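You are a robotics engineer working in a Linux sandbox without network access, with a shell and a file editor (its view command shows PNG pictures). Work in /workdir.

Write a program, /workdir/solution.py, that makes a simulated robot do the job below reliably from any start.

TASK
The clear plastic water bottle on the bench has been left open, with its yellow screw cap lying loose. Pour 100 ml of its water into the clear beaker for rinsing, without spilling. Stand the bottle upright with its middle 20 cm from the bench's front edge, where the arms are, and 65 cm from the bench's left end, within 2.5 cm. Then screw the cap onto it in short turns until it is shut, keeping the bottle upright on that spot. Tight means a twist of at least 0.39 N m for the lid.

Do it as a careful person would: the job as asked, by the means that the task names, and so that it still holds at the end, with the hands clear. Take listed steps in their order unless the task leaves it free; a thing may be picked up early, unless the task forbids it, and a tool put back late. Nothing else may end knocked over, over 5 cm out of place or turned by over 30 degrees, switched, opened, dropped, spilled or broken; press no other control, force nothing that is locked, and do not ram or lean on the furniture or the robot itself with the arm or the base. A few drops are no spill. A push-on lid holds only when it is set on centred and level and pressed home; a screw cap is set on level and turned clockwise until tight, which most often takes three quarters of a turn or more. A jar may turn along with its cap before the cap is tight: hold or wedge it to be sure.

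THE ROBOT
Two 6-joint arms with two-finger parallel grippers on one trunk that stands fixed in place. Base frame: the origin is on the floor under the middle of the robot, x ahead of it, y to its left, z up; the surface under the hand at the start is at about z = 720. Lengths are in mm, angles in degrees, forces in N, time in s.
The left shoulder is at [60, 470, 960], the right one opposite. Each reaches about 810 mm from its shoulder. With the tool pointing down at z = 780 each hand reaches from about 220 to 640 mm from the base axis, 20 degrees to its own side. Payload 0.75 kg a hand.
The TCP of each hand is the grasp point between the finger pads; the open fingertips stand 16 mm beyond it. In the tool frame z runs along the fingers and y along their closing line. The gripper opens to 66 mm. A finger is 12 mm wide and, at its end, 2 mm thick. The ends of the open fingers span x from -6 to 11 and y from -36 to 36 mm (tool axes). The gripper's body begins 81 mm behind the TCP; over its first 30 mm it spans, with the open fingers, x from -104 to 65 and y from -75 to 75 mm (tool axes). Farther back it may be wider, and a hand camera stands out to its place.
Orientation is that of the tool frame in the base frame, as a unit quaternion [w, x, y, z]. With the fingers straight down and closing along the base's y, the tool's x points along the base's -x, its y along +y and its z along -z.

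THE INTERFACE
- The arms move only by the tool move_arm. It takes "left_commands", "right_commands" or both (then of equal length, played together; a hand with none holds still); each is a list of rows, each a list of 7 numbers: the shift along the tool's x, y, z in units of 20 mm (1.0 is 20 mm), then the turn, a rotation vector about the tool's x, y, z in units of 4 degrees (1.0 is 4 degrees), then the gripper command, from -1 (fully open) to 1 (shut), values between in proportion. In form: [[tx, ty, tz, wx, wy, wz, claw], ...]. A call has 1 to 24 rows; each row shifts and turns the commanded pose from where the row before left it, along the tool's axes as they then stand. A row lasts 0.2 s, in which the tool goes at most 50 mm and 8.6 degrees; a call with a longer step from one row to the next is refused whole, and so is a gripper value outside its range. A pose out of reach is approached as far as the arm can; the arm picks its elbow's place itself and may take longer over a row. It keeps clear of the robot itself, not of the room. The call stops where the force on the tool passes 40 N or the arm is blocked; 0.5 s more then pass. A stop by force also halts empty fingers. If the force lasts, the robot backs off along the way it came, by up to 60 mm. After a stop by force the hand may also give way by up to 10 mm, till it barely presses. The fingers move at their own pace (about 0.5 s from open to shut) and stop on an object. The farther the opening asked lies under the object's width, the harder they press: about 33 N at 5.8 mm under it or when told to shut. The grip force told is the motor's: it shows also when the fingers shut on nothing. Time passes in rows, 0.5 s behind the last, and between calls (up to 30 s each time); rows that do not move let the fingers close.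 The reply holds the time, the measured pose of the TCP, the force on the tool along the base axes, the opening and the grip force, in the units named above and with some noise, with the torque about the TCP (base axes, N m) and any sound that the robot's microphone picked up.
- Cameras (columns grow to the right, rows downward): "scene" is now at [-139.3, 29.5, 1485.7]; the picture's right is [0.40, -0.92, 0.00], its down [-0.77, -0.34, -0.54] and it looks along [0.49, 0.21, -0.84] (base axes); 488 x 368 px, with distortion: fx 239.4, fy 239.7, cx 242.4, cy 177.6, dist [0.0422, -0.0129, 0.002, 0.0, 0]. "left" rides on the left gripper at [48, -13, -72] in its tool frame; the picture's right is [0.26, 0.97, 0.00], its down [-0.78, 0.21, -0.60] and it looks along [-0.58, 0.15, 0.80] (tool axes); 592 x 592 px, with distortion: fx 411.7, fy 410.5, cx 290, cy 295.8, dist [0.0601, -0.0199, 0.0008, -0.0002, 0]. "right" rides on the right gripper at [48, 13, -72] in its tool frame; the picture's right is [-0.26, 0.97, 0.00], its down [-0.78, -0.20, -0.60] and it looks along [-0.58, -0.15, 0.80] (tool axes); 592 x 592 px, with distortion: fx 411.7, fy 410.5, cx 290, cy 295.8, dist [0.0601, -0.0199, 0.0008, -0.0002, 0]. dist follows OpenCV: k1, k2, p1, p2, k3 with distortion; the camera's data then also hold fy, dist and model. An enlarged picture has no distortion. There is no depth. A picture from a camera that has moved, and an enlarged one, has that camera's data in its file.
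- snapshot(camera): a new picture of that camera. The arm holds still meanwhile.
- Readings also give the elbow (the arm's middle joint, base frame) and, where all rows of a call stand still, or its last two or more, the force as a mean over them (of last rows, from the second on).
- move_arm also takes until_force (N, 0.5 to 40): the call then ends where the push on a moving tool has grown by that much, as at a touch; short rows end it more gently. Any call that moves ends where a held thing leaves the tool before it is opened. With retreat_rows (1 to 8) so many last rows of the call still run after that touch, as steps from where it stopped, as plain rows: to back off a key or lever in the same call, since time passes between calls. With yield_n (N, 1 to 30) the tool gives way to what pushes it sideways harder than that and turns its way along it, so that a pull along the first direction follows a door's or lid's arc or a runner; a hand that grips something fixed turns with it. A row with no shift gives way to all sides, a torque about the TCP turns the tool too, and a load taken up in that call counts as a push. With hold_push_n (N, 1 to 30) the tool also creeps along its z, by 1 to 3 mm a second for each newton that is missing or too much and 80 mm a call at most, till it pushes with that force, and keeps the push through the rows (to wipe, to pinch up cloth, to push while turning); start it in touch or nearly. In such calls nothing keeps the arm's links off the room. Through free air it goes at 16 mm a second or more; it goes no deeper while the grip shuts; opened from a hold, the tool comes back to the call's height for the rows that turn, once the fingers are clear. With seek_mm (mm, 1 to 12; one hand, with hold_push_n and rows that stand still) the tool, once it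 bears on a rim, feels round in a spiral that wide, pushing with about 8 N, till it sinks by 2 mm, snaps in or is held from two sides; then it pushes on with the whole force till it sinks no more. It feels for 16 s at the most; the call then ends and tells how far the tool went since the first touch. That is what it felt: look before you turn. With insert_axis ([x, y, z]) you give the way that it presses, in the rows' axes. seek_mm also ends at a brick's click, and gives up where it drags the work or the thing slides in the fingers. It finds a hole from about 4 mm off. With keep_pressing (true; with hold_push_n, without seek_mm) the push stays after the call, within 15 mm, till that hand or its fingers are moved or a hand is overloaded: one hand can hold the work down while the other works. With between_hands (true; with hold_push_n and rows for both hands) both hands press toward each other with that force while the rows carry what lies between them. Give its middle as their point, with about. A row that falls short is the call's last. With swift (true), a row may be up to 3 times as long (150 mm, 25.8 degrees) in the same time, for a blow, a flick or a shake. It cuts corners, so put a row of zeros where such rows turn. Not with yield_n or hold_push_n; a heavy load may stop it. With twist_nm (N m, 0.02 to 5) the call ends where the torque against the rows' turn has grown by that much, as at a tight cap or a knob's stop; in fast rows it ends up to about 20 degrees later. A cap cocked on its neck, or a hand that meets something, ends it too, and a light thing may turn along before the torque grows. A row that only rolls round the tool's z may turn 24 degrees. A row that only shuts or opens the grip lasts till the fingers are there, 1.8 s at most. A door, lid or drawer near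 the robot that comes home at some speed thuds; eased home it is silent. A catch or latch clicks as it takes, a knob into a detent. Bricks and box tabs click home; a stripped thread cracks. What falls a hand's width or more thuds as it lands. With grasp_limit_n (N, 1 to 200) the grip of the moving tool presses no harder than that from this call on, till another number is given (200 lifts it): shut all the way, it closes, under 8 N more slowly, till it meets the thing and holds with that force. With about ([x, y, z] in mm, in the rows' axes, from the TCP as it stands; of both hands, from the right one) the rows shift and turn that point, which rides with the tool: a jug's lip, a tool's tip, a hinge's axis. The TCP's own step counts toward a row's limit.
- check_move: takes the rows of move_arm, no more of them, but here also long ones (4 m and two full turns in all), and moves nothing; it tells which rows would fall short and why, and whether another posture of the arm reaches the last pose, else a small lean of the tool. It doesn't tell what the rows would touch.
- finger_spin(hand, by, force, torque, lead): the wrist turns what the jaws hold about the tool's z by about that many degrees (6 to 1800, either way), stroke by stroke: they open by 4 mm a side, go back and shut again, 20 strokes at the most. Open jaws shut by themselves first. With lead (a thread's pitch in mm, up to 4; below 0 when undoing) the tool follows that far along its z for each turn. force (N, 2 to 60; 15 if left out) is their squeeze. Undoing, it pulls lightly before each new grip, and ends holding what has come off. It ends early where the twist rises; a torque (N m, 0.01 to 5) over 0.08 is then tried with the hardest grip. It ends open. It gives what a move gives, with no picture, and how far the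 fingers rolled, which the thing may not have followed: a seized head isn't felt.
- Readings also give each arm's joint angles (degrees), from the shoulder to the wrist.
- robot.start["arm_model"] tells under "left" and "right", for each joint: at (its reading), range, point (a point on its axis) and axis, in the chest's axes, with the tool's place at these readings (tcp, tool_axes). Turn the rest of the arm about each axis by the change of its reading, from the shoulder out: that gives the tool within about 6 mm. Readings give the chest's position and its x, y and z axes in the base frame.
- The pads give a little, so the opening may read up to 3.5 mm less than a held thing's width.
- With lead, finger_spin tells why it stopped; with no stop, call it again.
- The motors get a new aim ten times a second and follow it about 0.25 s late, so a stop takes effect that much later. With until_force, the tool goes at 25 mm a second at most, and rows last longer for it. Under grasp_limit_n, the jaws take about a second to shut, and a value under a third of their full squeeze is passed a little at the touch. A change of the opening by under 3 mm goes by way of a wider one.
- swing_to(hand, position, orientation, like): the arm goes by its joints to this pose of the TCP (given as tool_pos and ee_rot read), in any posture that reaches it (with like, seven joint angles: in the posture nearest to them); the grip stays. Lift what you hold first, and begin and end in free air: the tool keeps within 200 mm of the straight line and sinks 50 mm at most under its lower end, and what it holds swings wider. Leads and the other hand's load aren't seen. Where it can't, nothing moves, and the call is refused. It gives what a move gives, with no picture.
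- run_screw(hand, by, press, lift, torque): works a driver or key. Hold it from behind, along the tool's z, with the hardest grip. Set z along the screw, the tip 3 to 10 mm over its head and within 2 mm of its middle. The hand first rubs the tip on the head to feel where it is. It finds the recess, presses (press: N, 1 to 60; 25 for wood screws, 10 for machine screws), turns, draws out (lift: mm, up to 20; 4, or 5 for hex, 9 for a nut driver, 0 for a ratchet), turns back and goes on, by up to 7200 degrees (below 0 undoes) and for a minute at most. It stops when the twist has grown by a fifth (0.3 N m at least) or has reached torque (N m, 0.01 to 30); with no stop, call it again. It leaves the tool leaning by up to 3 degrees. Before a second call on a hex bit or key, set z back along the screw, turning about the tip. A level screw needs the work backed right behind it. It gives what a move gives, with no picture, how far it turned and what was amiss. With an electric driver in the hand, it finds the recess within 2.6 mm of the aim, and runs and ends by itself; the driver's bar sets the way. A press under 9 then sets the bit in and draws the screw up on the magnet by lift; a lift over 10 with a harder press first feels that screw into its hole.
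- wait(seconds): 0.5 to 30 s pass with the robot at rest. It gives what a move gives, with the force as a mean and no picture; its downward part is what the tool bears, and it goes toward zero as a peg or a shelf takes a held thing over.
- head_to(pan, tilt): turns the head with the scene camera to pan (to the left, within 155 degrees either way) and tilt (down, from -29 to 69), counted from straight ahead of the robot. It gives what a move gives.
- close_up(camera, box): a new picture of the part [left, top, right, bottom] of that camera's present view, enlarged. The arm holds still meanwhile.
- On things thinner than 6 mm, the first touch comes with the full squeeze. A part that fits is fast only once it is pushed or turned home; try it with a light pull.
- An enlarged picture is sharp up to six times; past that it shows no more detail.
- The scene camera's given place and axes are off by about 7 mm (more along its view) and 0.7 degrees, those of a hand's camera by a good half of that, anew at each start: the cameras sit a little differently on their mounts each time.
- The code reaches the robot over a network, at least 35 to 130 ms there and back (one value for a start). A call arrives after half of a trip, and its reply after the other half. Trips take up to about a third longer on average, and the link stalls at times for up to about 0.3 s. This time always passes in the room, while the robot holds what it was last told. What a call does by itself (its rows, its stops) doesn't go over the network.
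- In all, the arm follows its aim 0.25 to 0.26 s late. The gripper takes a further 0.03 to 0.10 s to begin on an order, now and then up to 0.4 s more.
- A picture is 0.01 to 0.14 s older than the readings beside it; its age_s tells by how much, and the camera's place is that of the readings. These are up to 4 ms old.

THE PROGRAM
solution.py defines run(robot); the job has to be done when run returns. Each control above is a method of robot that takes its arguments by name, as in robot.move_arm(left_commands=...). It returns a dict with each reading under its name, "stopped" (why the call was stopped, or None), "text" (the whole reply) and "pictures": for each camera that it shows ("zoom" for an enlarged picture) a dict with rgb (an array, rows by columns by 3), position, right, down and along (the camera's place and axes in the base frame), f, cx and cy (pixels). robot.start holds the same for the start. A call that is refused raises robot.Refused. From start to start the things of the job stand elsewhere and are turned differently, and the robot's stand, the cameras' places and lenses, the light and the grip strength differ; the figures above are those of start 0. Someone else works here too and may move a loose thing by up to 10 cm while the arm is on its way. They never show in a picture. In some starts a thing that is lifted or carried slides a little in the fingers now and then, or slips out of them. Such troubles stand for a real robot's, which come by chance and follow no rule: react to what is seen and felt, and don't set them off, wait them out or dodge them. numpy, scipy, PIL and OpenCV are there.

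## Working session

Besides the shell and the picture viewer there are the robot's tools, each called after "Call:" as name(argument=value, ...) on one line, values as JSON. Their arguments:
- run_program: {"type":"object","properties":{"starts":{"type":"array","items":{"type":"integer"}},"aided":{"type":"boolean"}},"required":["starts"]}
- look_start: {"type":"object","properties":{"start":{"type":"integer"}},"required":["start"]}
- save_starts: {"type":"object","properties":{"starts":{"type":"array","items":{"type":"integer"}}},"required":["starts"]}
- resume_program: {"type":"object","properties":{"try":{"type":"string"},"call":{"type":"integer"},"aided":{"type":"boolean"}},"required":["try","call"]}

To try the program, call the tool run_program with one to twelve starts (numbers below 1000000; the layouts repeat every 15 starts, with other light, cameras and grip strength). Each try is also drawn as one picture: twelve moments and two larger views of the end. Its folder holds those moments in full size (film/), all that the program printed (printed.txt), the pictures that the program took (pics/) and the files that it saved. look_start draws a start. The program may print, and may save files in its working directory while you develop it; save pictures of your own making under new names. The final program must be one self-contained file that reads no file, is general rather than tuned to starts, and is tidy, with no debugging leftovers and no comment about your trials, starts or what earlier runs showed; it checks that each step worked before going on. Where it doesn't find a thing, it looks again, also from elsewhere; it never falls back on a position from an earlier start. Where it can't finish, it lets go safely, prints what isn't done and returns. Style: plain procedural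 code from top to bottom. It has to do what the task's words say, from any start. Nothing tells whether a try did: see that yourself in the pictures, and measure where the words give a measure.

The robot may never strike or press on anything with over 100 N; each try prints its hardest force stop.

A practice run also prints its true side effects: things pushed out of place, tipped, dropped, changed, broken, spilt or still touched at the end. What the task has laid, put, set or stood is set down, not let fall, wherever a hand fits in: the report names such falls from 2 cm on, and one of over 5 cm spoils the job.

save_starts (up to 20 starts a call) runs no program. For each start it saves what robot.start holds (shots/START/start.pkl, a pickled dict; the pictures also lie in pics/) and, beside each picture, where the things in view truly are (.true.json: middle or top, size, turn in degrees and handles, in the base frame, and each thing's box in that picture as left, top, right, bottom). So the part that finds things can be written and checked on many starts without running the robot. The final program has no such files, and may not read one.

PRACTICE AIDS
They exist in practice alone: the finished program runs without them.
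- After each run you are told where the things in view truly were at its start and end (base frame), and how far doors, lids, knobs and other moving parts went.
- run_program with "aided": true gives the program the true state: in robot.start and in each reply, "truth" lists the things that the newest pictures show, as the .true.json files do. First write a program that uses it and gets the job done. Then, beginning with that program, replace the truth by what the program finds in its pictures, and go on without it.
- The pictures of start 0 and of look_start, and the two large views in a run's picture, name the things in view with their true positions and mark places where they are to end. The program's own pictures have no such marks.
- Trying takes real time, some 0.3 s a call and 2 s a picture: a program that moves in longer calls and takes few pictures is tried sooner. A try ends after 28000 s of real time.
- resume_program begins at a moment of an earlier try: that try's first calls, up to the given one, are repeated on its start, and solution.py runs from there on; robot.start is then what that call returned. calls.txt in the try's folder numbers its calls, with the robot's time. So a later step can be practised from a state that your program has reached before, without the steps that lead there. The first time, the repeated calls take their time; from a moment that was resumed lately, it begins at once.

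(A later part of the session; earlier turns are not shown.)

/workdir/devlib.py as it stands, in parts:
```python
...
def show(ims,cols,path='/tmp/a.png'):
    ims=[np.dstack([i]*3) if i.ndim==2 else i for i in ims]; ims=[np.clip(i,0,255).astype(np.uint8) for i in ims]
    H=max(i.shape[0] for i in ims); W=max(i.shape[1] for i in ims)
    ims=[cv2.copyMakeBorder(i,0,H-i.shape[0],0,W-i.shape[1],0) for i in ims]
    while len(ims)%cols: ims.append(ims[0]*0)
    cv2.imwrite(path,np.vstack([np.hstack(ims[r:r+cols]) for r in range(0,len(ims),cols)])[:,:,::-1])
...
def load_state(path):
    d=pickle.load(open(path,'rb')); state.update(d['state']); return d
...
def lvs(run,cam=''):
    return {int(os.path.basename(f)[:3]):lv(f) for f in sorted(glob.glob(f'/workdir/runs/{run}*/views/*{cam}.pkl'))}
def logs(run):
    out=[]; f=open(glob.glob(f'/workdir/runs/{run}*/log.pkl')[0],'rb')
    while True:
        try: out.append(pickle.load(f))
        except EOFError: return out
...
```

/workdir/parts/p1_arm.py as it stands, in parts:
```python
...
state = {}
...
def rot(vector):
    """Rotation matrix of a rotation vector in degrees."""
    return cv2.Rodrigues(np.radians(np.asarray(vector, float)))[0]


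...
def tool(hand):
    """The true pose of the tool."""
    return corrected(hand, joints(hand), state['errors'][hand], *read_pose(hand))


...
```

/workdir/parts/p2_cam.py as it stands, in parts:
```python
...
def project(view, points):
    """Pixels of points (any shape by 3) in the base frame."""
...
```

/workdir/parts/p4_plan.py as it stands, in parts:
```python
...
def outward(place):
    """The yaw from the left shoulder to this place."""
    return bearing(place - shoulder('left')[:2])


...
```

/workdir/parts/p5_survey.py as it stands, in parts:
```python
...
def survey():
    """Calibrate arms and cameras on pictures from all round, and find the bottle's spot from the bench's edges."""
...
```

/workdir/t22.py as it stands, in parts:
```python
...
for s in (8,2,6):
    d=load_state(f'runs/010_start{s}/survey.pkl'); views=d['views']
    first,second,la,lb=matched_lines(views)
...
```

```bash
cd /workdir && cut -c1-170 runs/024_start56/notes.txt | grep -v "^  T  " 
```

```text
  88.2 survey [454.75  19.68] 2.66
KEPT survey call 71
  88.2 find beaker [591.  -23.5] 0.78
  88.2 find bottle [364.5 -52.5] 0.80
  88.2 side grip 1.00 75 10
 123.0 watch 1.00 145
 131.4 confirm bottle [-1.8  2.1] 0.75
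 133.8 confirm bottle [ 0.3 -0.3] 0.74
 136.5 confirm bottle [-0.3  0. ] 0.76
 143.4 standing [-0.25 -5.97 -2.62] 2.06
 148.1 standing [ 0.53  1.03 -2.28] 2.11
 157.5 standing [3.12 5.47 2.75] 1.28
 157.5 bottle in hand [-96.78  -0.16 -11.83] [-0.98  0.   -0.17] 59.20 32.20
  T gripped 157.5 bottle 361,-57,827 t1 y10; beaker 586,-31,767 t0 y166; lid 390,100,726 t0 y-90;
 162.7 TROUBLE the bottle slipped out of the hand
  T trouble 162.7 bottle 359,-53,924 t2 y3; beaker 586,-31,767 t0 y166; lid 390,100,726 t0 y-90;
 167.8 SOUND heard: thud
 178.6 find beaker [591.  -23.5] 0.78
 178.6 find bottle [363.  -49.5] 0.78
 178.6 side grip 1.00 75 10
 181.1 watch 1.00 145
 189.5 confirm bottle [-1.5  0.9] 0.73
 192.1 confirm bottle [-0.3  0.3] 0.76
 194.6 confirm bottle [0.3 0.3] 0.77
 201.6 standing [-0.78 -5.97 -2.4 ] 2.05
 213.7 standing [ 0.25  0.78 -2.25] 2.13
 223.8 standing [ 1.03  2.34 -1.78] 1.27
 223.8 bottle in hand [-92.04  -0.39 -14.98] [-0.98  0.   -0.18] 58.40 33.00
  T gripped 223.8 bottle 358,-54,827 t0 y3; beaker 586,-31,767 t0 y166; lid 390,100,726 t0 y-90;
 230.0 follow [ 0.23  0.   -0.62] 0.01 1.22
KEPT taken call 176
 230.0 pour yaw 0.88 10
 234.8 watch 1.00 130
 241.2 confirm beaker [-2.7  0.6] 0.81
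 241.2 rim, foot [588.45 -23.35] [587.85 -21.7 ] [588.3 -22.9]
 243.9 follow [-1.34  0.   -2.66] -3.55 1.16
 253.8 nod right -3.28 -0.88
KEPT tilted call 192
 258.0 confirm beaker rim [ 0.9 -1.5] 0.58
 258.0 level 64.10 0.11
 259.6 follow [ 0.92  0.   -1.46] -0.51 1.39
 269.2 confirm beaker rim [ 0.6 -1.8] 0.58
 269.2 level 63.70 0.11
 269.2 dip 2.70 70.70 74.59 0.00 [ 0.96 -0.85  3.67]
 270.8 follow [-0.55  0.    0.31] 0.11 1.41
 280.4 confirm beaker rim [ 0.6 -1.5] 0.57
 280.4 level 63.10 0.10
 280.4 dip 2.70 73.40 77.05 0.00 [1.54 0.51 4.69]
 282.1 follow [ 0.54  0.   -0.16] -0.10 1.41
 291.6 confirm beaker rim [ 0.6 -1.8] 0.56
 291.6 level 63.80 0.11
 291.6 dip 2.70 76.10 79.37 0.00 [ 0.94 -1.05  4.45]
 293.3 follow [-0.04  0.    0.06] 0.11 1.41
 302.8 confirm beaker rim [ 0.3 -1.8] 0.57
 302.8 level 64.90 0.09
 302.8 dip 2.70 78.80 82.18 0.00 [ 1.02 -1.21  4.83]
 304.4 follow [0.24 0.   0.25] 0.00 1.41
 314.1 confirm beaker rim [ 0.6 -1.8] 0.56
 314.1 level 64.50 0.08
 314.1 dip 2.70 81.50 84.51 0.00 [ 1.67 -0.55  5.73]
 315.7 follow [-0.21  0.   -0.26] -0.09 1.40
 325.3 confirm beaker rim [ 0.9 -2.1] 0.55
 325.3 level 63.70 0.10
 325.3 dip 2.70 84.20 87.40 0.00 [ 1.47 -1.05  5.93]
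 326.9 follow [-0.51  0.   -0.12] -0.00 1.41
 336.4 confirm beaker rim [ 0.6 -1.8] 0.55
 336.4 level 6.80 0.67
 336.4 dip 2.70 86.90 89.76 11.35 [ 1.37 -0.3   6.42]
 338.2 follow [0.61 0.   0.26] 0.01 1.41
 347.8 confirm beaker rim [ 0.6 -1.8] 0.55
 347.8 level 17.20 0.68
 347.8 dip 2.70 89.60 92.31 46.07 [ 2.02 -0.87  6.48]
 349.5 follow [ 0.2   0.   -0.18] 0.11 1.36
 358.8 confirm beaker rim [ 0.9 -2.7] 0.53
 358.8 level 28.20 0.57
 358.8 dip 1.87 91.47 94.51 82.80 [ 1.76 -0.55  6.94]
 360.5 follow [-0.44  0.    0.04] -0.21 1.36
 369.6 confirm beaker rim [ 0.9 -2.4] 0.53
 369.6 level 30.70 0.60
 369.6 dip -0.23 91.24 93.85 91.15 [ 1.62 -0.71  7.  ]
 371.2 follow [ 0.21  0.   -0.33] 0.10 1.38
 380.7 confirm beaker rim [ 0.9 -2.4] 0.52
 380.7 level 33.70 0.66
 380.7 dip 0.53 91.77 94.80 101.16 [ 1.31 -0.41  7.23]
  T poured 380.7 bottle 634,-137,871 t89 y21; beaker 586,-31,767 t0 y166; lid 390,100,726 t0 y-90;
 389.1 follow [ 2.19  0.   -2.66] -2.39 1.35
KEPT poured call 257
 400.3 follow [-0.05  0.    0.43] 0.11 1.30
 405.6 follow [-0.2   0.   -0.19] -0.11 1.20
 405.6 find filled beaker [591.  -22.5] 0.47
 405.6 find cap [393.5 107. ] 0.98
 405.6 cap grip 1.00 -82.43
 414.8 confirm lying cap [-0.6  1.5] 1.20
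 419.1 confirm lying cap [ 0.  -0.6] 1.21
 431.2 glide [-0.   -0.04  0.55]
 433.7 cap in hand [ 0.35 -0.61 12.25] [-0.38 -0.   -0.93] 1.57 30.30 33.10
  T cap gripped 433.7 bottle 426,-263,987 t3 y-34; beaker 586,-31,767 t0 y166; lid 390,99,727 t1 y-91;
 438.5 cap in hand [ 0.28 -0.61 12.06] [-0.41 -0.   -0.91] 1.67 30.30 33.00
KEPT cap call 299
 441.2 stand 0.80 55
 445.8 follow [ 0.27  0.   -0.11] 0.01 1.30
 452.2 follow [ 7.82  0.   -0.75] -1.46 1.32
  T down 464.9 bottle 451,13,827 t1 y-20; beaker 586,-31,767 t0 y166; lid 416,194,968 t2 y-39;
 467.5 standing [-3.12 -3.38 -1.47] 1.43
 473.8 standing [-0.53  1.03 -1.82] 1.25
 473.8 bottle in hand [-91.83   0.75 -16.24] [-0.98  0.   -0.18] 58.30 32.60
  T stood 473.8 bottle 449,13,826 t0 y-20; beaker 586,-31,767 t0 y166; lid 416,194,970 t2 y-39;
KEPT stood call 332
 479.5 cap in hand [ 0.07 -0.61 11.63] [-0.41 -0.   -0.91] 1.61 30.30 32.60
 479.5 confirm bottle [0. 3.] 0.78
 490.9 lowered [ -0.42  -0.75 933.91]
  T seated 490.9 bottle 450,12,827 t0 y-20; beaker 586,-31,767 t0 y166; lid 450,12,933 t0 y-40;
KEPT seated call 350
 500.0 nod left -2.80 -0.10
 506.0 confirm seated cap [ 0.3 -0.9] 0.98
 512.3 confirm seated cap [0.3 0.3] 0.95
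 519.5 glide [-0.36  0.7  -1.16]
 521.4 confirm seated cap [ 0.9 -0.9] 0.81
 521.4 cap in tool [ 3.14 -0.06 11.49]
 525.7 stroke 0 True 0.51 0.10 [ 2.95 -0.43 11.21] [451.68  15.92 824.16]
 531.0 confirm seated cap [ 0.9 -0.6] 0.93
 532.2 cap in tool [ 1.84 -0.86 10.73]
 536.0 stroke 1 True 0.51 -0.06 [ 2.55 -0.88 10.48] [452.31  15.48 824.13]
 541.1 confirm seated cap [ 0.9 -0.9] 0.98
 542.3 cap in tool [ 2.96 -1.29 10.98]
 546.1 stroke 2 True 0.11 -0.05 [ 1.55 -0.38 10.94] [451.74  16.09 824.22]
 551.2 confirm seated cap [ 0.  -0.3] 1.01
 553.3 cap in tool [ 1.61  0.29 11.74]
 557.1 stroke 3 True 0.49 -0.05 [ 0.55 -0.87 11.87] [451.64  16.62 824.24]
 562.3 confirm seated cap [-0.9  0.3] 1.02
 563.6 cap in tool [ 2.43 -1.71 12.  ]
 567.5 stroke 4 True 0.55 0.03 [ 2.57 -2.36 11.72] [452.41  15.69 824.41]
 572.6 confirm seated cap [-0.3 -0.3] 1.03
 572.6 cap in tool [ 2.27 -1.13 12.57]
 577.0 stroke 5 True 0.13 -0.00 [ 1.79 -1.83 12.37] [452.7   15.48 824.53]
 582.1 confirm seated cap [-0.9 -0.6] 1.03
 583.4 cap in tool [ 2.72 -0.79 13.2 ]
 587.3 stroke 6 True 1.31 0.25 [ 2.32 -1.98 13.02] [452.69  15.48 824.63]
 592.4 confirm seated cap [-1.5 -0.6] 0.97
 592.4 cap in tool [ 2.25 -0.82 12.49]
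 596.1 STOPPED move_arm stopped in row 4 (left hand): the torque grew by the amount asked; the commanded pose is now the measured one
 596.1 stroke 7 False 25.42 -0.17 [ 2.64 -1.52 12.39] [452.42  15.68 824.49]
 597.5 wind 0.16 -0.08 30.20
 598.8 wind 0.38 -0.39 30.20
 600.1 wind 0.58 -0.56 30.20
 601.4 wind 0.57 -0.47 30.20
 602.6 wind 0.66 -0.55 30.20
 606.7 confirm seated cap [0.6 0. ] 0.95
 606.7 cap in tool [ 2.42 -1.2  14.69]
 612.3 stroke 8 True 0.11 -0.15 [ 1.03 -4.66 15.54] [456.94  12.51 825.01]
 617.4 confirm seated cap [ 1.2 -3.3] 0.98
 618.8 cap in tool [ 1.41 -1.21 16.22]
 624.1 STOPPED move_arm stopped in row 8 (left hand): the held thing left the tool; the commanded pose is now the measured one
 624.1 stroke 9 False 2.35 -0.01 [-1.28 -2.08 16.72] [460.49   9.55 825.51]
 625.5 wind 0.02 0.01 0.00
 638.0 nod left -2.90 -0.50
 648.2 confirm seated cap [ 12.  -14.7] 0.98
 648.2 TROUBLE the seated cap is no longer where it was
  T trouble 648.2 bottle 458,5,828 t5 y-22; beaker 586,-31,767 t0 y166; lid 462,-3,931 t5 y56;
 664.9 nod left -2.90 -0.40
 670.3 confirm seated cap [ 11.4 -15. ] 0.97
 670.3 TROUBLE the seated cap is no longer where it was
  T trouble 670.3 bottle 458,5,828 t5 y-22; beaker 586,-31,767 t0 y166; lid 461,-3,931 t5 y56;
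 687.4 nod left -2.80 -0.90
 691.8 confirm seated cap [ 11.7 -14.4] 0.98
 691.8 TROUBLE the seated cap is no longer where it was
  T trouble 691.8 bottle 458,5,828 t5 y-22; beaker 586,-31,767 t0 y166; lid 461,-2,931 t5 y56;
 708.9 nod left -3.00 -0.70
 713.4 confirm seated cap [ 11.7 -14.1] 0.98
 713.4 TROUBLE the seated cap is no longer where it was
  T trouble 713.4 bottle 458,5,828 t5 y-22; beaker 586,-31,767 t0 y166; lid 461,-2,931 t5 y56;
  T end 735.2 bottle 458,9,826 t0 y-20; beaker 586,-31,767 t0 y166; lid 458,9,930 t0 y58;
```

```bash
cd /workdir && for s in 58 49; do echo == $s; cut -c1-190 runs/024_start$s/notes.txt | sed -n '/KEPT poured/,/KEPT seated/p' | grep -v "follow\|find\|KEPT"; done
```

```text
== 58
 324.8 cap grip 1.00 -8.90
 333.7 confirm lying cap [0.3 0.3] 1.19
 337.8 confirm lying cap [ 0.3 -0.3] 1.21
 347.0 glide [-0.47 -0.81 -0.14]
 349.5 cap in hand [ 2.42 -0.67 13.09] [-0.38  0.   -0.93] 1.66 30.50 29.20
  T cap gripped 349.5 bottle 435,-257,992 t0 y-131; beaker 504,109,767 t0 y169; lid 390,100,727 t0 y-90;
 354.3 cap in hand [ 2.4  -0.67 13.02] [-0.4   0.   -0.92] 1.67 30.50 28.80
 356.8 stand 0.92 55
  T down 377.2 bottle 450,14,827 t1 y-112; beaker 504,109,767 t0 y169; lid 409,193,968 t0 y-111;
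 379.7 standing [-1.81  0.    0.25] 1.40
 390.7 standing [0.   1.81 2.49] 1.06
 390.7 bottle in hand [-93.3    0.61 -14.87] [-0.99 -0.   -0.17] 58.10 28.20
  T stood 390.7 bottle 449,15,829 t1 y-112; beaker 504,109,767 t0 y169; lid 409,194,969 t0 y-111;
 396.2 cap in hand [ 2.27 -0.66 12.71] [-0.41  0.   -0.91] 1.64 30.50 28.70
 396.2 confirm bottle [0.3 0. ] 0.77
 407.6 lowered [  1.93  -0.36 940.41]
 424.8 seek None [ -1.46   1.03 938.5 ]
  T seated 424.8 bottle 447,16,827 t1 y-112; beaker 504,109,767 t0 y169; lid 447,16,939 t4 y-110;
 424.8 TROUBLE the cap did not go onto the neck
  T trouble 424.8 bottle 447,16,827 t1 y-112; beaker 504,109,767 t0 y169; lid 447,16,939 t4 y-110;
 465.4 STOPPED move_arm stopped in row 1 (left hand): the force on the tool passed its limit at 40 N (the readings are from after the stop); the commanded pose is now the measured one
 475.8 cap grip 0.99 -13.86
 484.1 confirm lying cap [0.3 0. ] 1.19
 488.4 confirm lying cap [0.9 0.3] 1.20
 494.4 glide [ 0.37  0.61 -0.3 ]
 496.9 cap in hand [ 2.41 -0.39 13.37] [-0.38 -0.01 -0.93] 1.69 30.60 28.80
  T cap gripped 496.9 bottle 436,-257,988 t3 y-127; beaker 504,109,767 t0 y169; lid 391,98,727 t1 y-86;
 501.6 cap in hand [ 2.57 -0.39 13.64] [-0.38 -0.01 -0.92] 1.72 30.60 29.70
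 504.1 stand 0.92 55
  T down 525.1 bottle 452,15,826 t0 y-112; beaker 504,109,767 t0 y169; lid 410,193,967 t1 y-105;
 527.7 standing [0.5  1.31 0.28] 1.47
 534.8 standing [0.25 0.53 0.44] 1.13
 534.8 bottle in hand [-94.86   0.3  -16.48] [-0.98  0.   -0.18] 58.60 28.40
  T stood 534.8 bottle 451,15,826 t0 y-112; beaker 504,109,767 t0 y169; lid 410,193,968 t1 y-105;
 540.3 cap in hand [ 2.43 -0.39 13.29] [-0.38 -0.01 -0.92] 1.70 30.50 29.00
 540.3 confirm bottle [0.3 1.5] 0.77
 551.3 lowered [  0.56   0.31 932.4 ]
  T seated 551.3 bottle 452,16,827 t0 y-112; beaker 504,109,767 t0 y169; lid 452,16,933 t0 y-105;
== 49
 423.7 cap grip 0.61 37.80
 434.5 confirm lying cap [-0.9 -1.2] 1.21
 438.3 confirm lying cap [-0.3 -0.3] 1.22
 457.4 glide [0.02 0.58 1.15]
 460.1 cap in hand [ 1.56  0.38 11.55] [-0.34  0.   -0.94] 1.15 30.80 28.10
  T cap gripped 460.1 bottle 423,-261,989 t4 y85; beaker 372,182,767 t0 y106; lid 339,100,727 t0 y-90;
 464.8 cap in hand [ 1.54  0.38 11.47] [-0.43  0.   -0.91] 1.39 30.80 28.00
 468.4 stand 1.00 65
  T down 491.3 bottle 399,7,827 t1 y110; beaker 372,182,767 t0 y106; lid 361,189,969 t6 y-164;
 494.1 standing [-4.19 -4.19  0.02] 1.65
 505.0 standing [-0.25  1.28  0.93] 1.60
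 505.0 bottle in hand [-92.45   0.13 -16.08] [-0.98 -0.   -0.17] 58.60 27.20
  T stood 505.0 bottle 397,7,828 t0 y110; beaker 372,182,767 t0 y106; lid 361,189,970 t6 y-164;
 511.0 cap in hand [ 2.57  0.38 13.33] [-0.38  0.   -0.93] 0.97 30.70 28.40
 511.0 confirm bottle [ 0.  -0.6] 0.77
 522.9 lowered [  1.35  -1.33 939.57]
 539.8 seek None [  0.32   0.62 939.07]
  T seated 539.8 bottle 396,8,827 t0 y110; beaker 372,182,767 t0 y106; lid 397,5,939 t4 y-165;
 539.8 TROUBLE the cap did not go onto the neck
  T trouble 539.8 bottle 396,8,827 t0 y110; beaker 372,182,767 t0 y106; lid 397,5,939 t4 y-165;
 592.3 cap grip 0.70 62.37
 602.6 confirm lying cap [ 0.  -0.9] 1.21
 611.2 confirm lying cap [ 0.3 -0.9] 1.23
 633.8 glide [3.59 1.49 1.11]
 636.5 cap in hand [-2.81  0.67 13.27] [-0.34  0.   -0.94] 1.34 30.00 27.80
  T cap gripped 636.5 bottle 423,-262,983 t4 y85; beaker 372,182,767 t0 y106; lid 336,99,727 t0 y-91;
 640.9 cap in hand [-2.71  0.67 13.44] [-0.39  0.   -0.92] 1.59 30.00 28.20
 645.4 stand 1.00 65
  T down 668.7 bottle 402,11,827 t0 y110; beaker 372,182,767 t0 y106; lid 360,194,951 t4 y173;
 671.5 standing [-0.5   1.31  0.47] 1.59
 677.9 standing [ 0.25  0.25 -0.07] 1.68
 677.9 bottle in hand [-92.36   0.61 -15.78] [-0.99  0.   -0.17] 58.30 27.70
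  T stood 677.9 bottle 401,11,827 t0 y110; beaker 372,182,767 t0 y106; lid 361,194,952 t4 y173;
 685.6 cap in hand [-2.84  0.67 13.07] [-0.47  0.   -0.88] 1.12 29.90 27.90
 685.6 confirm bottle [-0.6 -0.3] 0.78
 697.8 lowered [  1.35  -1.96 939.75]
 714.6 seek None [  0.66  -0.7  939.53]
  T seated 714.6 bottle 400,11,827 t0 y110; beaker 372,182,767 t0 y106; lid 401,8,939 t3 y172;
 714.6 TROUBLE the cap did not go onto the neck
  T trouble 714.6 bottle 400,11,827 t0 y110; beaker 372,182,767 t0 y106; lid 401,8,939 t3 y172;
 768.4 cap grip 0.70 62.46
 779.7 confirm lying cap [-0.9 -0.9] 1.21
 787.5 confirm lying cap [ 0.3 -0.3] 1.21
 809.4 glide [-0.63  1.25 -0.45]
 812.0 cap in hand [ 1.24  0.68 13.69] [-0.34 -0.01 -0.94] 1.46 30.20 27.70
  T cap gripped 812.0 bottle 422,-262,987 t5 y84; beaker 372,182,767 t0 y106; lid 341,96,727 t0 y-91;
 816.4 cap in hand [ 1.24  0.68 13.68] [-0.38 -0.01 -0.93] 1.59 30.20 28.20
 820.9 stand 1.00 65
  T down 847.5 bottle 402,10,827 t0 y110; beaker 372,182,767 t0 y106; lid 361,192,951 t0 y173;
 850.4 standing [0.   0.78 0.12] 1.63
 857.8 standing [-0.28  0.78  0.34] 1.70
 857.8 bottle in hand [-93.72   0.74 -15.06] [-0.99  0.   -0.17] 58.40 27.10
  T stood 857.8 bottle 401,11,827 t0 y110; beaker 372,182,767 t0 y106; lid 361,192,952 t0 y173;
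 873.3 cap in hand [ 1.3   0.68 13.81] [-0.38 -0.01 -0.93] 0.89 30.20 28.00
 873.3 confirm bottle [-0.9  0. ] 0.69
 885.5 lowered [  3.39  -0.47 932.74]
  T seated 885.5 bottle 402,10,827 t1 y110; beaker 372,182,767 t0 y106; lid 403,9,933 t0 y172;
```

```bash
cd /workdir && cat > t51.py <<'E'
from devlib import *
run,hand,t0,t1=sys.argv[1],sys.argv[2],float(sys.argv[3]),float(sys.argv[4])
L=logs(run)
for l in L:
    r=l['reading']
    if t0<r['t']<t1:
        print(l['n'],'%.1f'%r['t'],r['stopped'] or ' ',l['control'],r[hand+'_tool_pos'],'F',r[hand+'_force'],'w',r[hand+'_gripper_width'],r[hand+'_gripper_force'],[k for k in l['args']])
E
python3 t51.py 024_start56 right 146 180; ls runs/024_start56/views | sed -n 22,45p | tr '\n' ' '
```

```text
96 146.2   move_arm [342.3, -84.8, 810.4] F [-6.8, -6.7, 6.5] w 66.0 0.0 ['right_commands']
97 147.0   move_arm [342.9, -83.6, 812.3] F [-6.1, -7.1, 7.9] w 66.0 0.0 ['right_commands']
98 148.1   wait [343.1, -83.4, 812.5] F [-5.5, -5.5, 7.0] w 66.0 0.1 ['seconds']
100 149.9   move_arm [344.8, -80.7, 814.4] F [-8.0, -6.5, 8.0] w 66.0 0.0 ['right_commands']
101 150.8   move_arm [344.6, -74.9, 813.0] F [-7.7, -8.2, 8.0] w 66.0 0.0 ['right_commands']
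102 151.7   move_arm [346.8, -70.6, 810.6] F [-7.4, -8.1, 5.0] w 66.0 0.1 ['right_commands']
103 152.5   move_arm [348.0, -64.4, 814.0] F [-6.9, -8.6, 6.9] w 66.0 0.1 ['right_commands']
104 153.3   move_arm [349.1, -60.2, 814.8] F [-7.0, -8.2, 7.8] w 66.0 0.1 ['right_commands']
105 154.2   move_arm [352.1, -54.4, 813.1] F [-7.8, -9.2, 8.4] w 66.0 0.1 ['right_commands']
106 155.6   move_arm [352.8, -53.6, 813.3] F [-5.1, -6.5, 6.1] w 59.2 32.3 ['right_commands']
107 156.4   move_arm [352.8, -53.5, 813.2] F [-6.3, -4.8, 1.7] w 59.2 32.0 ['right_commands']
108 157.5   wait [352.9, -53.3, 813.2] F [-4.5, -4.6, 1.9] w 59.2 32.2 ['seconds']
111 162.7   move_arm [357.2, -56.0, 960.5] F [-2.4, -2.1, -12.5] w 51.1 32.2 ['right_commands']
113 164.0   move_arm [357.5, -56.0, 961.4] F [-0.3, 0.7, -11.9] w 51.1 32.1 ['left_commands']
114 164.8   move_arm [357.6, -55.9, 961.8] F [0.1, -0.2, -11.7] w 51.1 31.8 ['left_commands']
115 165.7   move_arm [357.6, -55.6, 962.3] F [0.6, 1.4, -11.3] w 51.1 32.2 ['left_commands']
116 167.8   move_arm [357.5, -55.7, 962.4] F [0.8, 1.3, 0.6] w 66.2 0.1 ['right_commands']
117 168.6   move_arm [358.6, -57.0, 969.3] F [10.7, 11.1, -4.5] w 66.2 0.1 ['right_commands']
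118 169.4   move_arm [356.9, -61.3, 965.3] F [8.9, 11.2, -5.3] w 66.2 0.1 ['right_commands']
119 170.3   move_arm [354.3, -65.4, 961.2] F [11.4, 10.0, -5.2] w 66.2 0.1 ['right_commands']
120 171.1   move_arm [354.7, -70.5, 962.6] F [9.6, 10.4, -6.0] w 66.2 0.0 ['right_commands']
121 171.9   move_arm [351.9, -76.2, 961.9] F [9.2, 10.4, -6.6] w 66.2 0.0 ['right_commands']
122 172.7   move_arm [350.7, -82.2, 963.2] F [8.9, 10.5, -6.3] w 66.2 0.0 ['right_commands']
123 173.6   move_arm [348.1, -86.8, 965.0] F [9.7, 9.1, -7.4] w 66.2 0.1 ['right_commands']
124 174.4   move_arm [349.0, -88.9, 964.1] F [7.7, 9.5, -4.0] w 66.2 0.0 ['right_commands']
125 175.8   move_arm [339.8, -119.5, 950.1] F [8.9, 9.5, -6.7] w 66.2 0.1 ['right_commands']
126 176.8   move_arm [340.4, -122.6, 1000.2] F [-2.9, -0.5, -9.0] w 66.2 0.1 ['right_commands']
127 178.6   move_arm [426.1, -254.1, 1008.9] F [12.3, 5.3, -4.0] w 66.2 0.2 ['right_commands']
182_left.pkl 183_left.pkl 185_right.pkl 194_left.pkl 196_right.pkl 199_left.pkl 201_right.pkl 204_left.pkl 206_right.pkl 209_left.pkl 211_right.pkl 214_left.pkl 216_right.pkl 219_left.pkl 221_right.pkl 224_left.pkl 226_right.pkl 229_left.pkl 231_right.pkl 234_left.pkl 236_right.pkl 239_left.pkl 241_right.pkl 244_left.pkl 
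```

```bash
cd /workdir && cat t48.py; cat > t52.py <<'E'
from devlib import *
ims=[]
for run,ts in (('024_start58',(349.5,396.2,540.3)),('024_start49',(460.1,464.8,511.0)),('024_start49',(685.6,816.4,873.3))):
    V=lvs(run,'left')
    for t in ts:
        n=min(V,key=lambda n:abs(V[n]['t']-t)); v=V[n]
        p,R=v['tools']['left']
        c=project(v,p+R@np.array([2,0,20.])).astype(int)
        im=v['rgb'][max(c[1]-190,0):c[1]+170, c[0]-180:c[0]+180].copy()
        cv2.putText(im,'%s %d'%(run[-2:],n),(5,15),0,0.5,(255,0,0))
        ims.append(im)
show(ims,3)
E
python3 t52.py
```

```text
from devlib import *
import devlib
for R0 in [float(a) for a in sys.argv[1:]]:
  devlib.CAP_EDGE_RADIUS=R0; print('R',R0)
  for run in sorted(glob.glob('runs/019_*')+glob.glob('runs/022_*')):
    name=os.path.basename(run)
    N=open(run+'/notes.txt').read().splitlines()
    ts=[float(l.split()[0]) for l in N if 'cap in hand' in l or 'cap does not show' in l][:3]
    V=[v for v in lvs(name,'left').values() if any(abs(v['t']-t)<0.06 for t in ts)]
    out=[]; pose=None
    for v in V:
        p,R=v['tools']['left']; w=dict(v,p=R.T@(v['p']-p),R=R.T@v['R'])
        if pose is None:
            pose0=v['held']['left'][:2]
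            pose,sc=fit_pose(w,cap_scores,pose0,4*np.c_[R[:2],np.zeros((2,3))]); out.append('%s from %s %.2f'%(pose[0].round(1),pose0[0].round(1),sc))
        else:
            new,sc=fit_pose(w,cap_scores,pose,np.array([[*4*pose[1],0,0,0],[*np.cross(pose[0],np.radians(15)*Y),*15*Y]]))
            out.append('slide %.1f tilt %.1f %.2f'%((new[0]-pose[0])@pose[1],np.degrees(np.cross(pose[1],new[1])[1]),sc))
    print(name[-2:],*out,sep=' | ')
```

View /tmp/a.png

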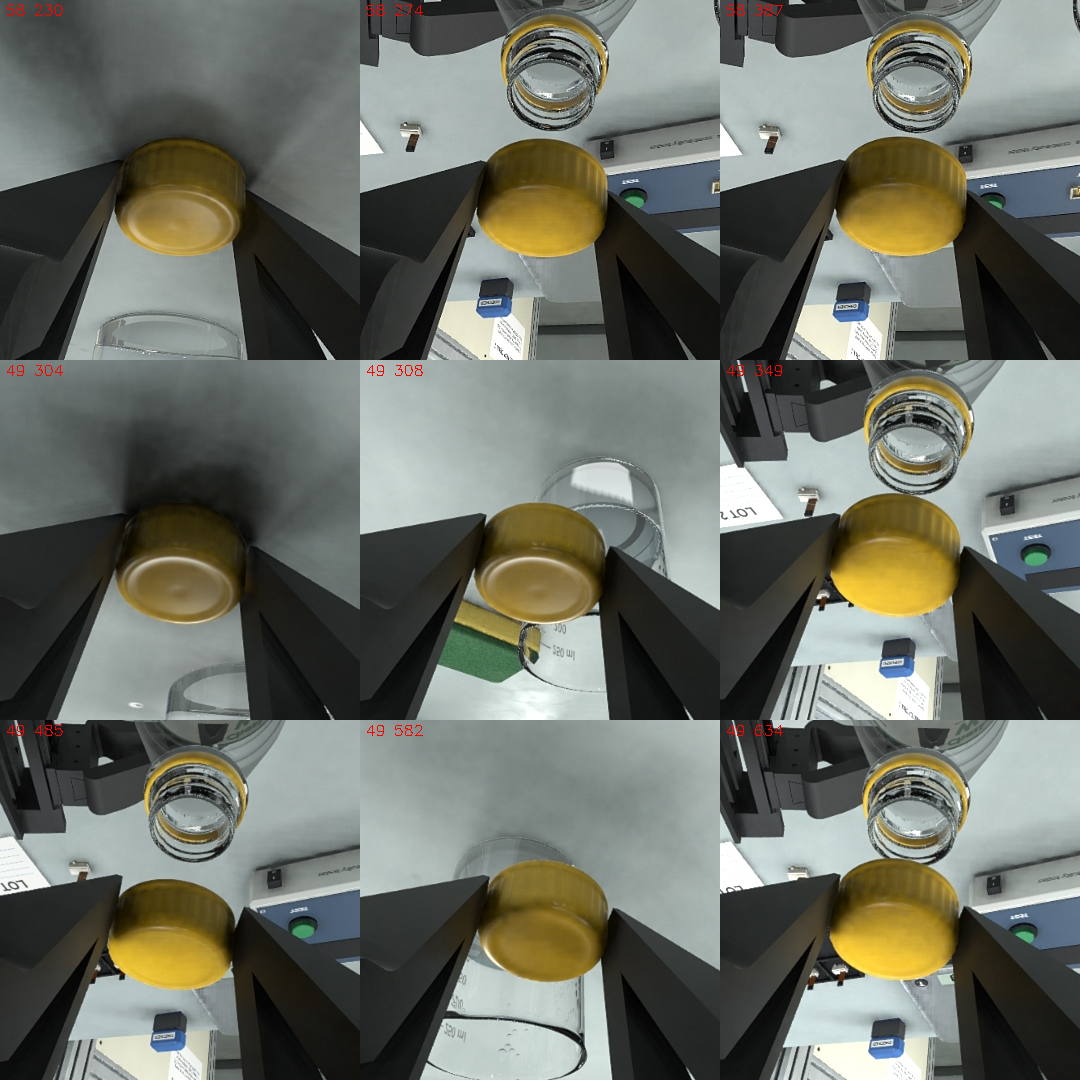

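```bash
cd /workdir && cat > t53.py <<'E'
from devlib import *
import re
for run in sorted(glob.glob('runs/022_*')+glob.glob('runs/024_*')):
    name=os.path.basename(run)
    N=open(run+'/notes.txt').read().splitlines()
    if not os.path.exists(run+'/survey.pkl'): continue
    load_state(run+'/survey.pkl'); L=logs(name); V=lvs(name,'left')
    for i,l in enumerate(N):
        if ' lowered ' in l:
            t1=float(l.split()[0]); t0=float(N[i-1].split()[0])
            nums=lambda s:[float(x) for x in re.findall(r'-?\d+\.?\d*',s)]
            h=nums(N[i-2]); held=np.array(h[1:4]); up=np.array(h[4:7]); low=np.array(nums(l)[1:4])
            P=[]
            for e in L:
                if t0-0.05<e['reading']['t']<t1+0.05:
                    state['reading']=e['reading']; p,R=tool('left'); P.append(p+R@held)
            P=np.array(P); neck=P[-1]-low; P[:,:2]-=neck[:2]
            a=outward(neck[:2]); Q=P@rot(Z*a)
            print(name[-2:],'OK ' if low[2]<936.5 else 'BAD','sc %.2f'%h[7],' '.join('%.0f:%.1f,%.1f'%(q[2],q[0],q[1]) for q in Q[3:]))
            print('      ',[x for x in N[i:i+3] if 'T seated' in x][0][18:].replace('beaker','').strip(), N[0])
E
python3 t53.py
```

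```text
33 OK  sc 14.79 957:0.5,-0.1 951:-0.7,-0.5 946:-0.0,-1.8 945:-0.0,-0.4 945:0.2,-0.4 942:-0.0,0.5 939:-0.4,0.7 939:-0.1,0.6 933:-0.3,1.3 933:-0.3,2.8 933:0.2,2.9
       ottle 450,57,827 t1 y55;  562,54,767 t0 y170; lid 449,55,933 t1 y-44;   83.6 survey [455.23  52.24] -0.46
34 BAD sc 16.00 956:-0.3,0.0 950:-0.4,-0.7 951:0.0,-0.7 950:-0.2,-1.1 950:0.2,0.1 948:0.7,0.4 947:0.4,1.4 943:-0.1,1.7 943:2.0,1.4 942:1.8,0.9 941:2.6,0.8
       ottle 402,11,827 t1 y115;  371,182,767 t0 y106; lid 405,7,939 t3 y-165;   84.6 survey [410.95  11.1 ] 1.56
34 BAD sc 16.00 959:-0.6,0.2 957:-0.3,-0.2 956:0.0,0.0 954:-0.6,-0.3 946:-0.3,-1.2 942:0.2,-0.9 941:0.7,0.1 941:0.8,0.1 941:2.6,0.6 941:3.1,0.6 941:2.1,0.4
       ottle 402,11,827 t1 y114;  371,182,767 t0 y106; lid 404,7,939 t2 y-165;   84.6 survey [410.95  11.1 ] 1.56
34 BAD sc 16.00 958:0.1,-1.1 957:-0.0,-2.0 954:-0.3,-2.9 954:-0.2,-0.7 944:-0.9,1.1 943:-0.5,1.9 944:2.3,1.9 941:1.8,1.0 941:2.5,1.0 940:2.8,0.7 940:2.4,0.5
       ottle 403,11,826 t0 y115;  371,182,767 t0 y106; lid 404,9,939 t3 y-166;   84.6 survey [410.95  11.1 ] 1.56
41 OK  sc 14.98 953:-0.8,-0.7 949:-0.6,0.0 948:-0.2,-0.2 945:0.2,-0.3 942:-0.2,-0.6 942:0.1,-0.6 941:0.4,-0.5 936:-0.3,-0.6 935:0.1,-0.7 935:-0.3,0.4 934:0.1,0.2
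       ottle 449,12,827 t0 y-5;  586,-31,767 t0 y166; lid 449,12,935 t1 y-43;   89.1 survey [455.87  15.9 ] 3.14
43 BAD sc 14.60 957:-0.1,0.2 954:-0.3,-1.4 949:0.2,-1.5 947:-0.6,-0.3 946:-0.2,1.4 947:-1.1,1.7 946:0.9,0.5 942:0.9,-0.4 942:0.8,-0.9 940:0.7,-1.1 940:1.7,-0.8Traceback (most recent call last):
  File "/workdir/t53.py", line 20, in <module>
    print('      ',[x for x in N[i:i+3] if 'T seated' in x][0][18:].replace('beaker','').strip(), N[0])
                   ~~~~~~~~~~~~~~~~~~~~~~~~~~~~~~~~~~~~~~~~^^^
IndexError: list index out of range
```

```bash
cd /workdir && sed -i "s/N\[i:i+3\] if/N[i:i+5] if/" t53.py && python3 t53.py | tail -n +11 | cut -c1-200
```

```text
43 BAD sc 14.60 957:-0.1,0.2 954:-0.3,-1.4 949:0.2,-1.5 947:-0.6,-0.3 946:-0.2,1.4 947:-1.1,1.7 946:0.9,0.5 942:0.9,-0.4 942:0.8,-0.9 940:0.7,-1.1 940:1.7,-0.8
       ottle 447,3,826 t0 y-113;  504,109,767 t0 y169; lid 447,3,933 t0 y-111;   89.8 survey [450.     5.78] -2.62
46 OK  sc 15.05 955:0.1,-0.9 950:-0.5,-0.8 949:-0.4,0.0 947:0.0,0.3 944:-0.2,1.3 944:-0.6,1.5 941:0.0,1.6 939:1.3,-0.2 936:0.1,-0.4 934:-0.4,-0.5 933:-0.5,-0.1
       ottle 450,65,827 t0 y155;  474,165,767 t0 y125; lid 449,65,933 t1 y-99;   87.9 survey [453.71  53.26] -1.95
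32 BAD sc 1.42 952:-0.1,-1.2 950:-0.7,0.2 950:-0.2,0.2 950:0.9,0.1 946:0.2,1.4 940:-0.7,-0.3 940:-0.7,-1.4 941:-1.5,-0.6 944:1.2,0.1 942:1.5,0.7 940:1.4,0.7
       ottle 405,-38,827 t1 y59;  514,34,767 t0 y-152; lid 405,-39,933 t0 y-37;   84.3 survey [408.   -38.97] 2.61
35 BAD sc 0.86 957:-0.3,0.3 954:0.9,-0.4 952:-0.1,-1.1 952:-0.5,-1.1 950:0.7,-0.1 943:0.2,0.3 941:-0.2,0.4 941:0.2,0.6 940:1.6,1.1 940:2.7,1.3 939:2.6,0.9
       ottle 351,13,827 t1 y131;  496,-21,767 t0 y1; lid 352,12,934 t6 y48;   86.5 survey [347.04   8.  ] -0.53
47 BAD sc 1.42 956:0.2,-0.8 954:0.3,-1.4 949:-0.1,-1.5 948:-0.5,-0.8 948:-0.5,0.3 949:-0.1,0.4 949:0.8,0.3 942:1.1,0.5 942:1.1,0.7 941:1.7,1.0 941:2.2,1.1
       ottle 402,-38,826 t0 y65;  514,34,767 t0 y-152; lid 404,-39,933 t21 y-30;   86.5 survey [409.   -37.94] 2.08
49 BAD sc 0.97 958:0.3,1.4 956:2.8,0.9 947:0.8,0.5 946:0.1,-0.1 944:0.1,-0.4 941:0.2,-0.0 941:0.2,-0.0 941:0.9,-0.1 941:1.5,0.2 940:2.5,0.4 940:1.9,0.3
       ottle 396,8,827 t0 y110;  372,182,767 t0 y106; lid 397,5,939 t4 y-165;   90.9 survey [404.95  12.02] 2.35
49 BAD sc 1.12 957:-0.5,-0.2 956:-0.1,0.0 956:0.8,0.2 952:-0.5,-0.7 949:-0.7,-1.0 943:0.5,-0.5 941:0.4,-1.2 941:1.0,-1.1 940:2.0,-0.9 940:2.6,-0.1 940:2.4,-0.1
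       ottle 400,11,827 t0 y110;  372,182,767 t0 y106; lid 401,8,939 t3 y172;   90.9 survey [404.95  12.02] 2.35
49 OK  sc 0.89 954:-1.0,-0.2 950:0.1,-0.5 947:0.7,-1.1 946:-0.1,-1.0 946:0.6,-0.4 944:0.1,1.1 942:-0.1,1.1 940:-0.7,0.8 937:-1.1,0.7 933:-0.2,1.6 933:2.4,2.4
       ottle 402,10,827 t1 y110;  372,182,767 t0 y106; lid 403,9,933 t0 y172;   90.9 survey [404.95  12.02] 2.35
53 BAD sc 1.64 950:0.4,1.1 951:0.2,0.7 949:0.1,0.5 946:-0.0,0.2 943:0.3,0.1 942:-0.2,0.1 942:-0.2,-0.2 942:-0.2,-0.3 941:-0.1,-0.6 940:1.9,-0.4 940:1.8,-0.3
       ottle 452,16,827 t0 y25;  477,108,767 t0 y6; lid 451,16,933 t1 y-117;   87.3 survey [452.05  10.77] 3.30
55 BAD sc 1.60 948:-0.3,0.1 946:0.3,-1.6 943:-0.0,-2.0 944:-0.2,-1.3 944:-0.2,0.3 944:-0.0,0.6 943:1.0,0.8 942:0.4,0.9 941:0.5,0.8 941:0.5,0.8 941:0.6,0.7
       ottle 453,14,827 t1 y-125;  569,1,767 t0 y-146; lid 451,13,934 t3 y-32;   83.9 survey [445.05  10.8 ] -1.09
56 OK  sc 1.61 949:-0.3,-0.5 945:-0.3,0.7 945:-0.3,0.7 946:-0.4,0.8 944:0.6,0.3 944:-0.2,0.1 944:-0.2,0.1 944:0.7,0.5 942:0.3,0.2 941:0.3,-0.0 934:0.3,-0.8
       ottle 450,12,827 t0 y-20;  586,-31,767 t0 y166; lid 450,12,933 t0 y-40;   88.2 survey [454.75  19.68] 2.66
58 BAD sc 1.64 952:0.3,-1.1 947:0.4,-1.2 941:-0.7,-1.1 941:-1.9,-0.1 943:-0.6,-0.4 945:-0.1,-0.1 943:0.8,0.2 942:1.1,2.0 942:1.4,2.0 941:-0.1,1.2 940:1.5,1.2
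       ottle 447,16,827 t1 y-112;  504,109,767 t0 y169; lid 447,16,939 t4 y-110;   86.7 survey [445.04   9.8 ] 0.49
58 OK  sc 1.70 958:0.9,-0.1 951:-0.2,-0.3 947:0.5,-0.4 945:0.0,-0.6 943:0.4,-0.8 940:-1.0,-0.8 939:-1.1,-0.6 940:0.9,0.2 939:1.1,0.3 934:0.1,1.1 932:0.1,0.6
       ottle 452,16,827 t0 y-112;  504,109,767 t0 y169; lid 452,16,933 t0 y-105;   86.7 survey [445.04   9.8 ] 0.49
```

```bash
cd /workdir && cat > t54.py <<'E'
from devlib import *
ims=[]
for run,cam,t in (('024_start58','left',540.3),('024_start56','left',521.4),('024_start56','left',606.7),('024_start56','right',473.8)):
        V=lvs(run,cam)
        n=min(V,key=lambda n:abs(V[n]['t']-t)); v=V[n]
        if cam=='left':
            p,R=v['tools']['left']
            c=project(v,p+R@np.array([10,0,25.])).astype(int)
            im=v['rgb'][max(c[1]-150,0):c[1]+130, c[0]-130:c[0]+130].copy()
            im=cv2.resize(im,None,fx=2.1,fy=2.1,interpolation=cv2.INTER_CUBIC)
        else: im=v['rgb']
        ims.append(im)
show(ims,2)
E
python3 t54.py
```

```text
(no output)
```

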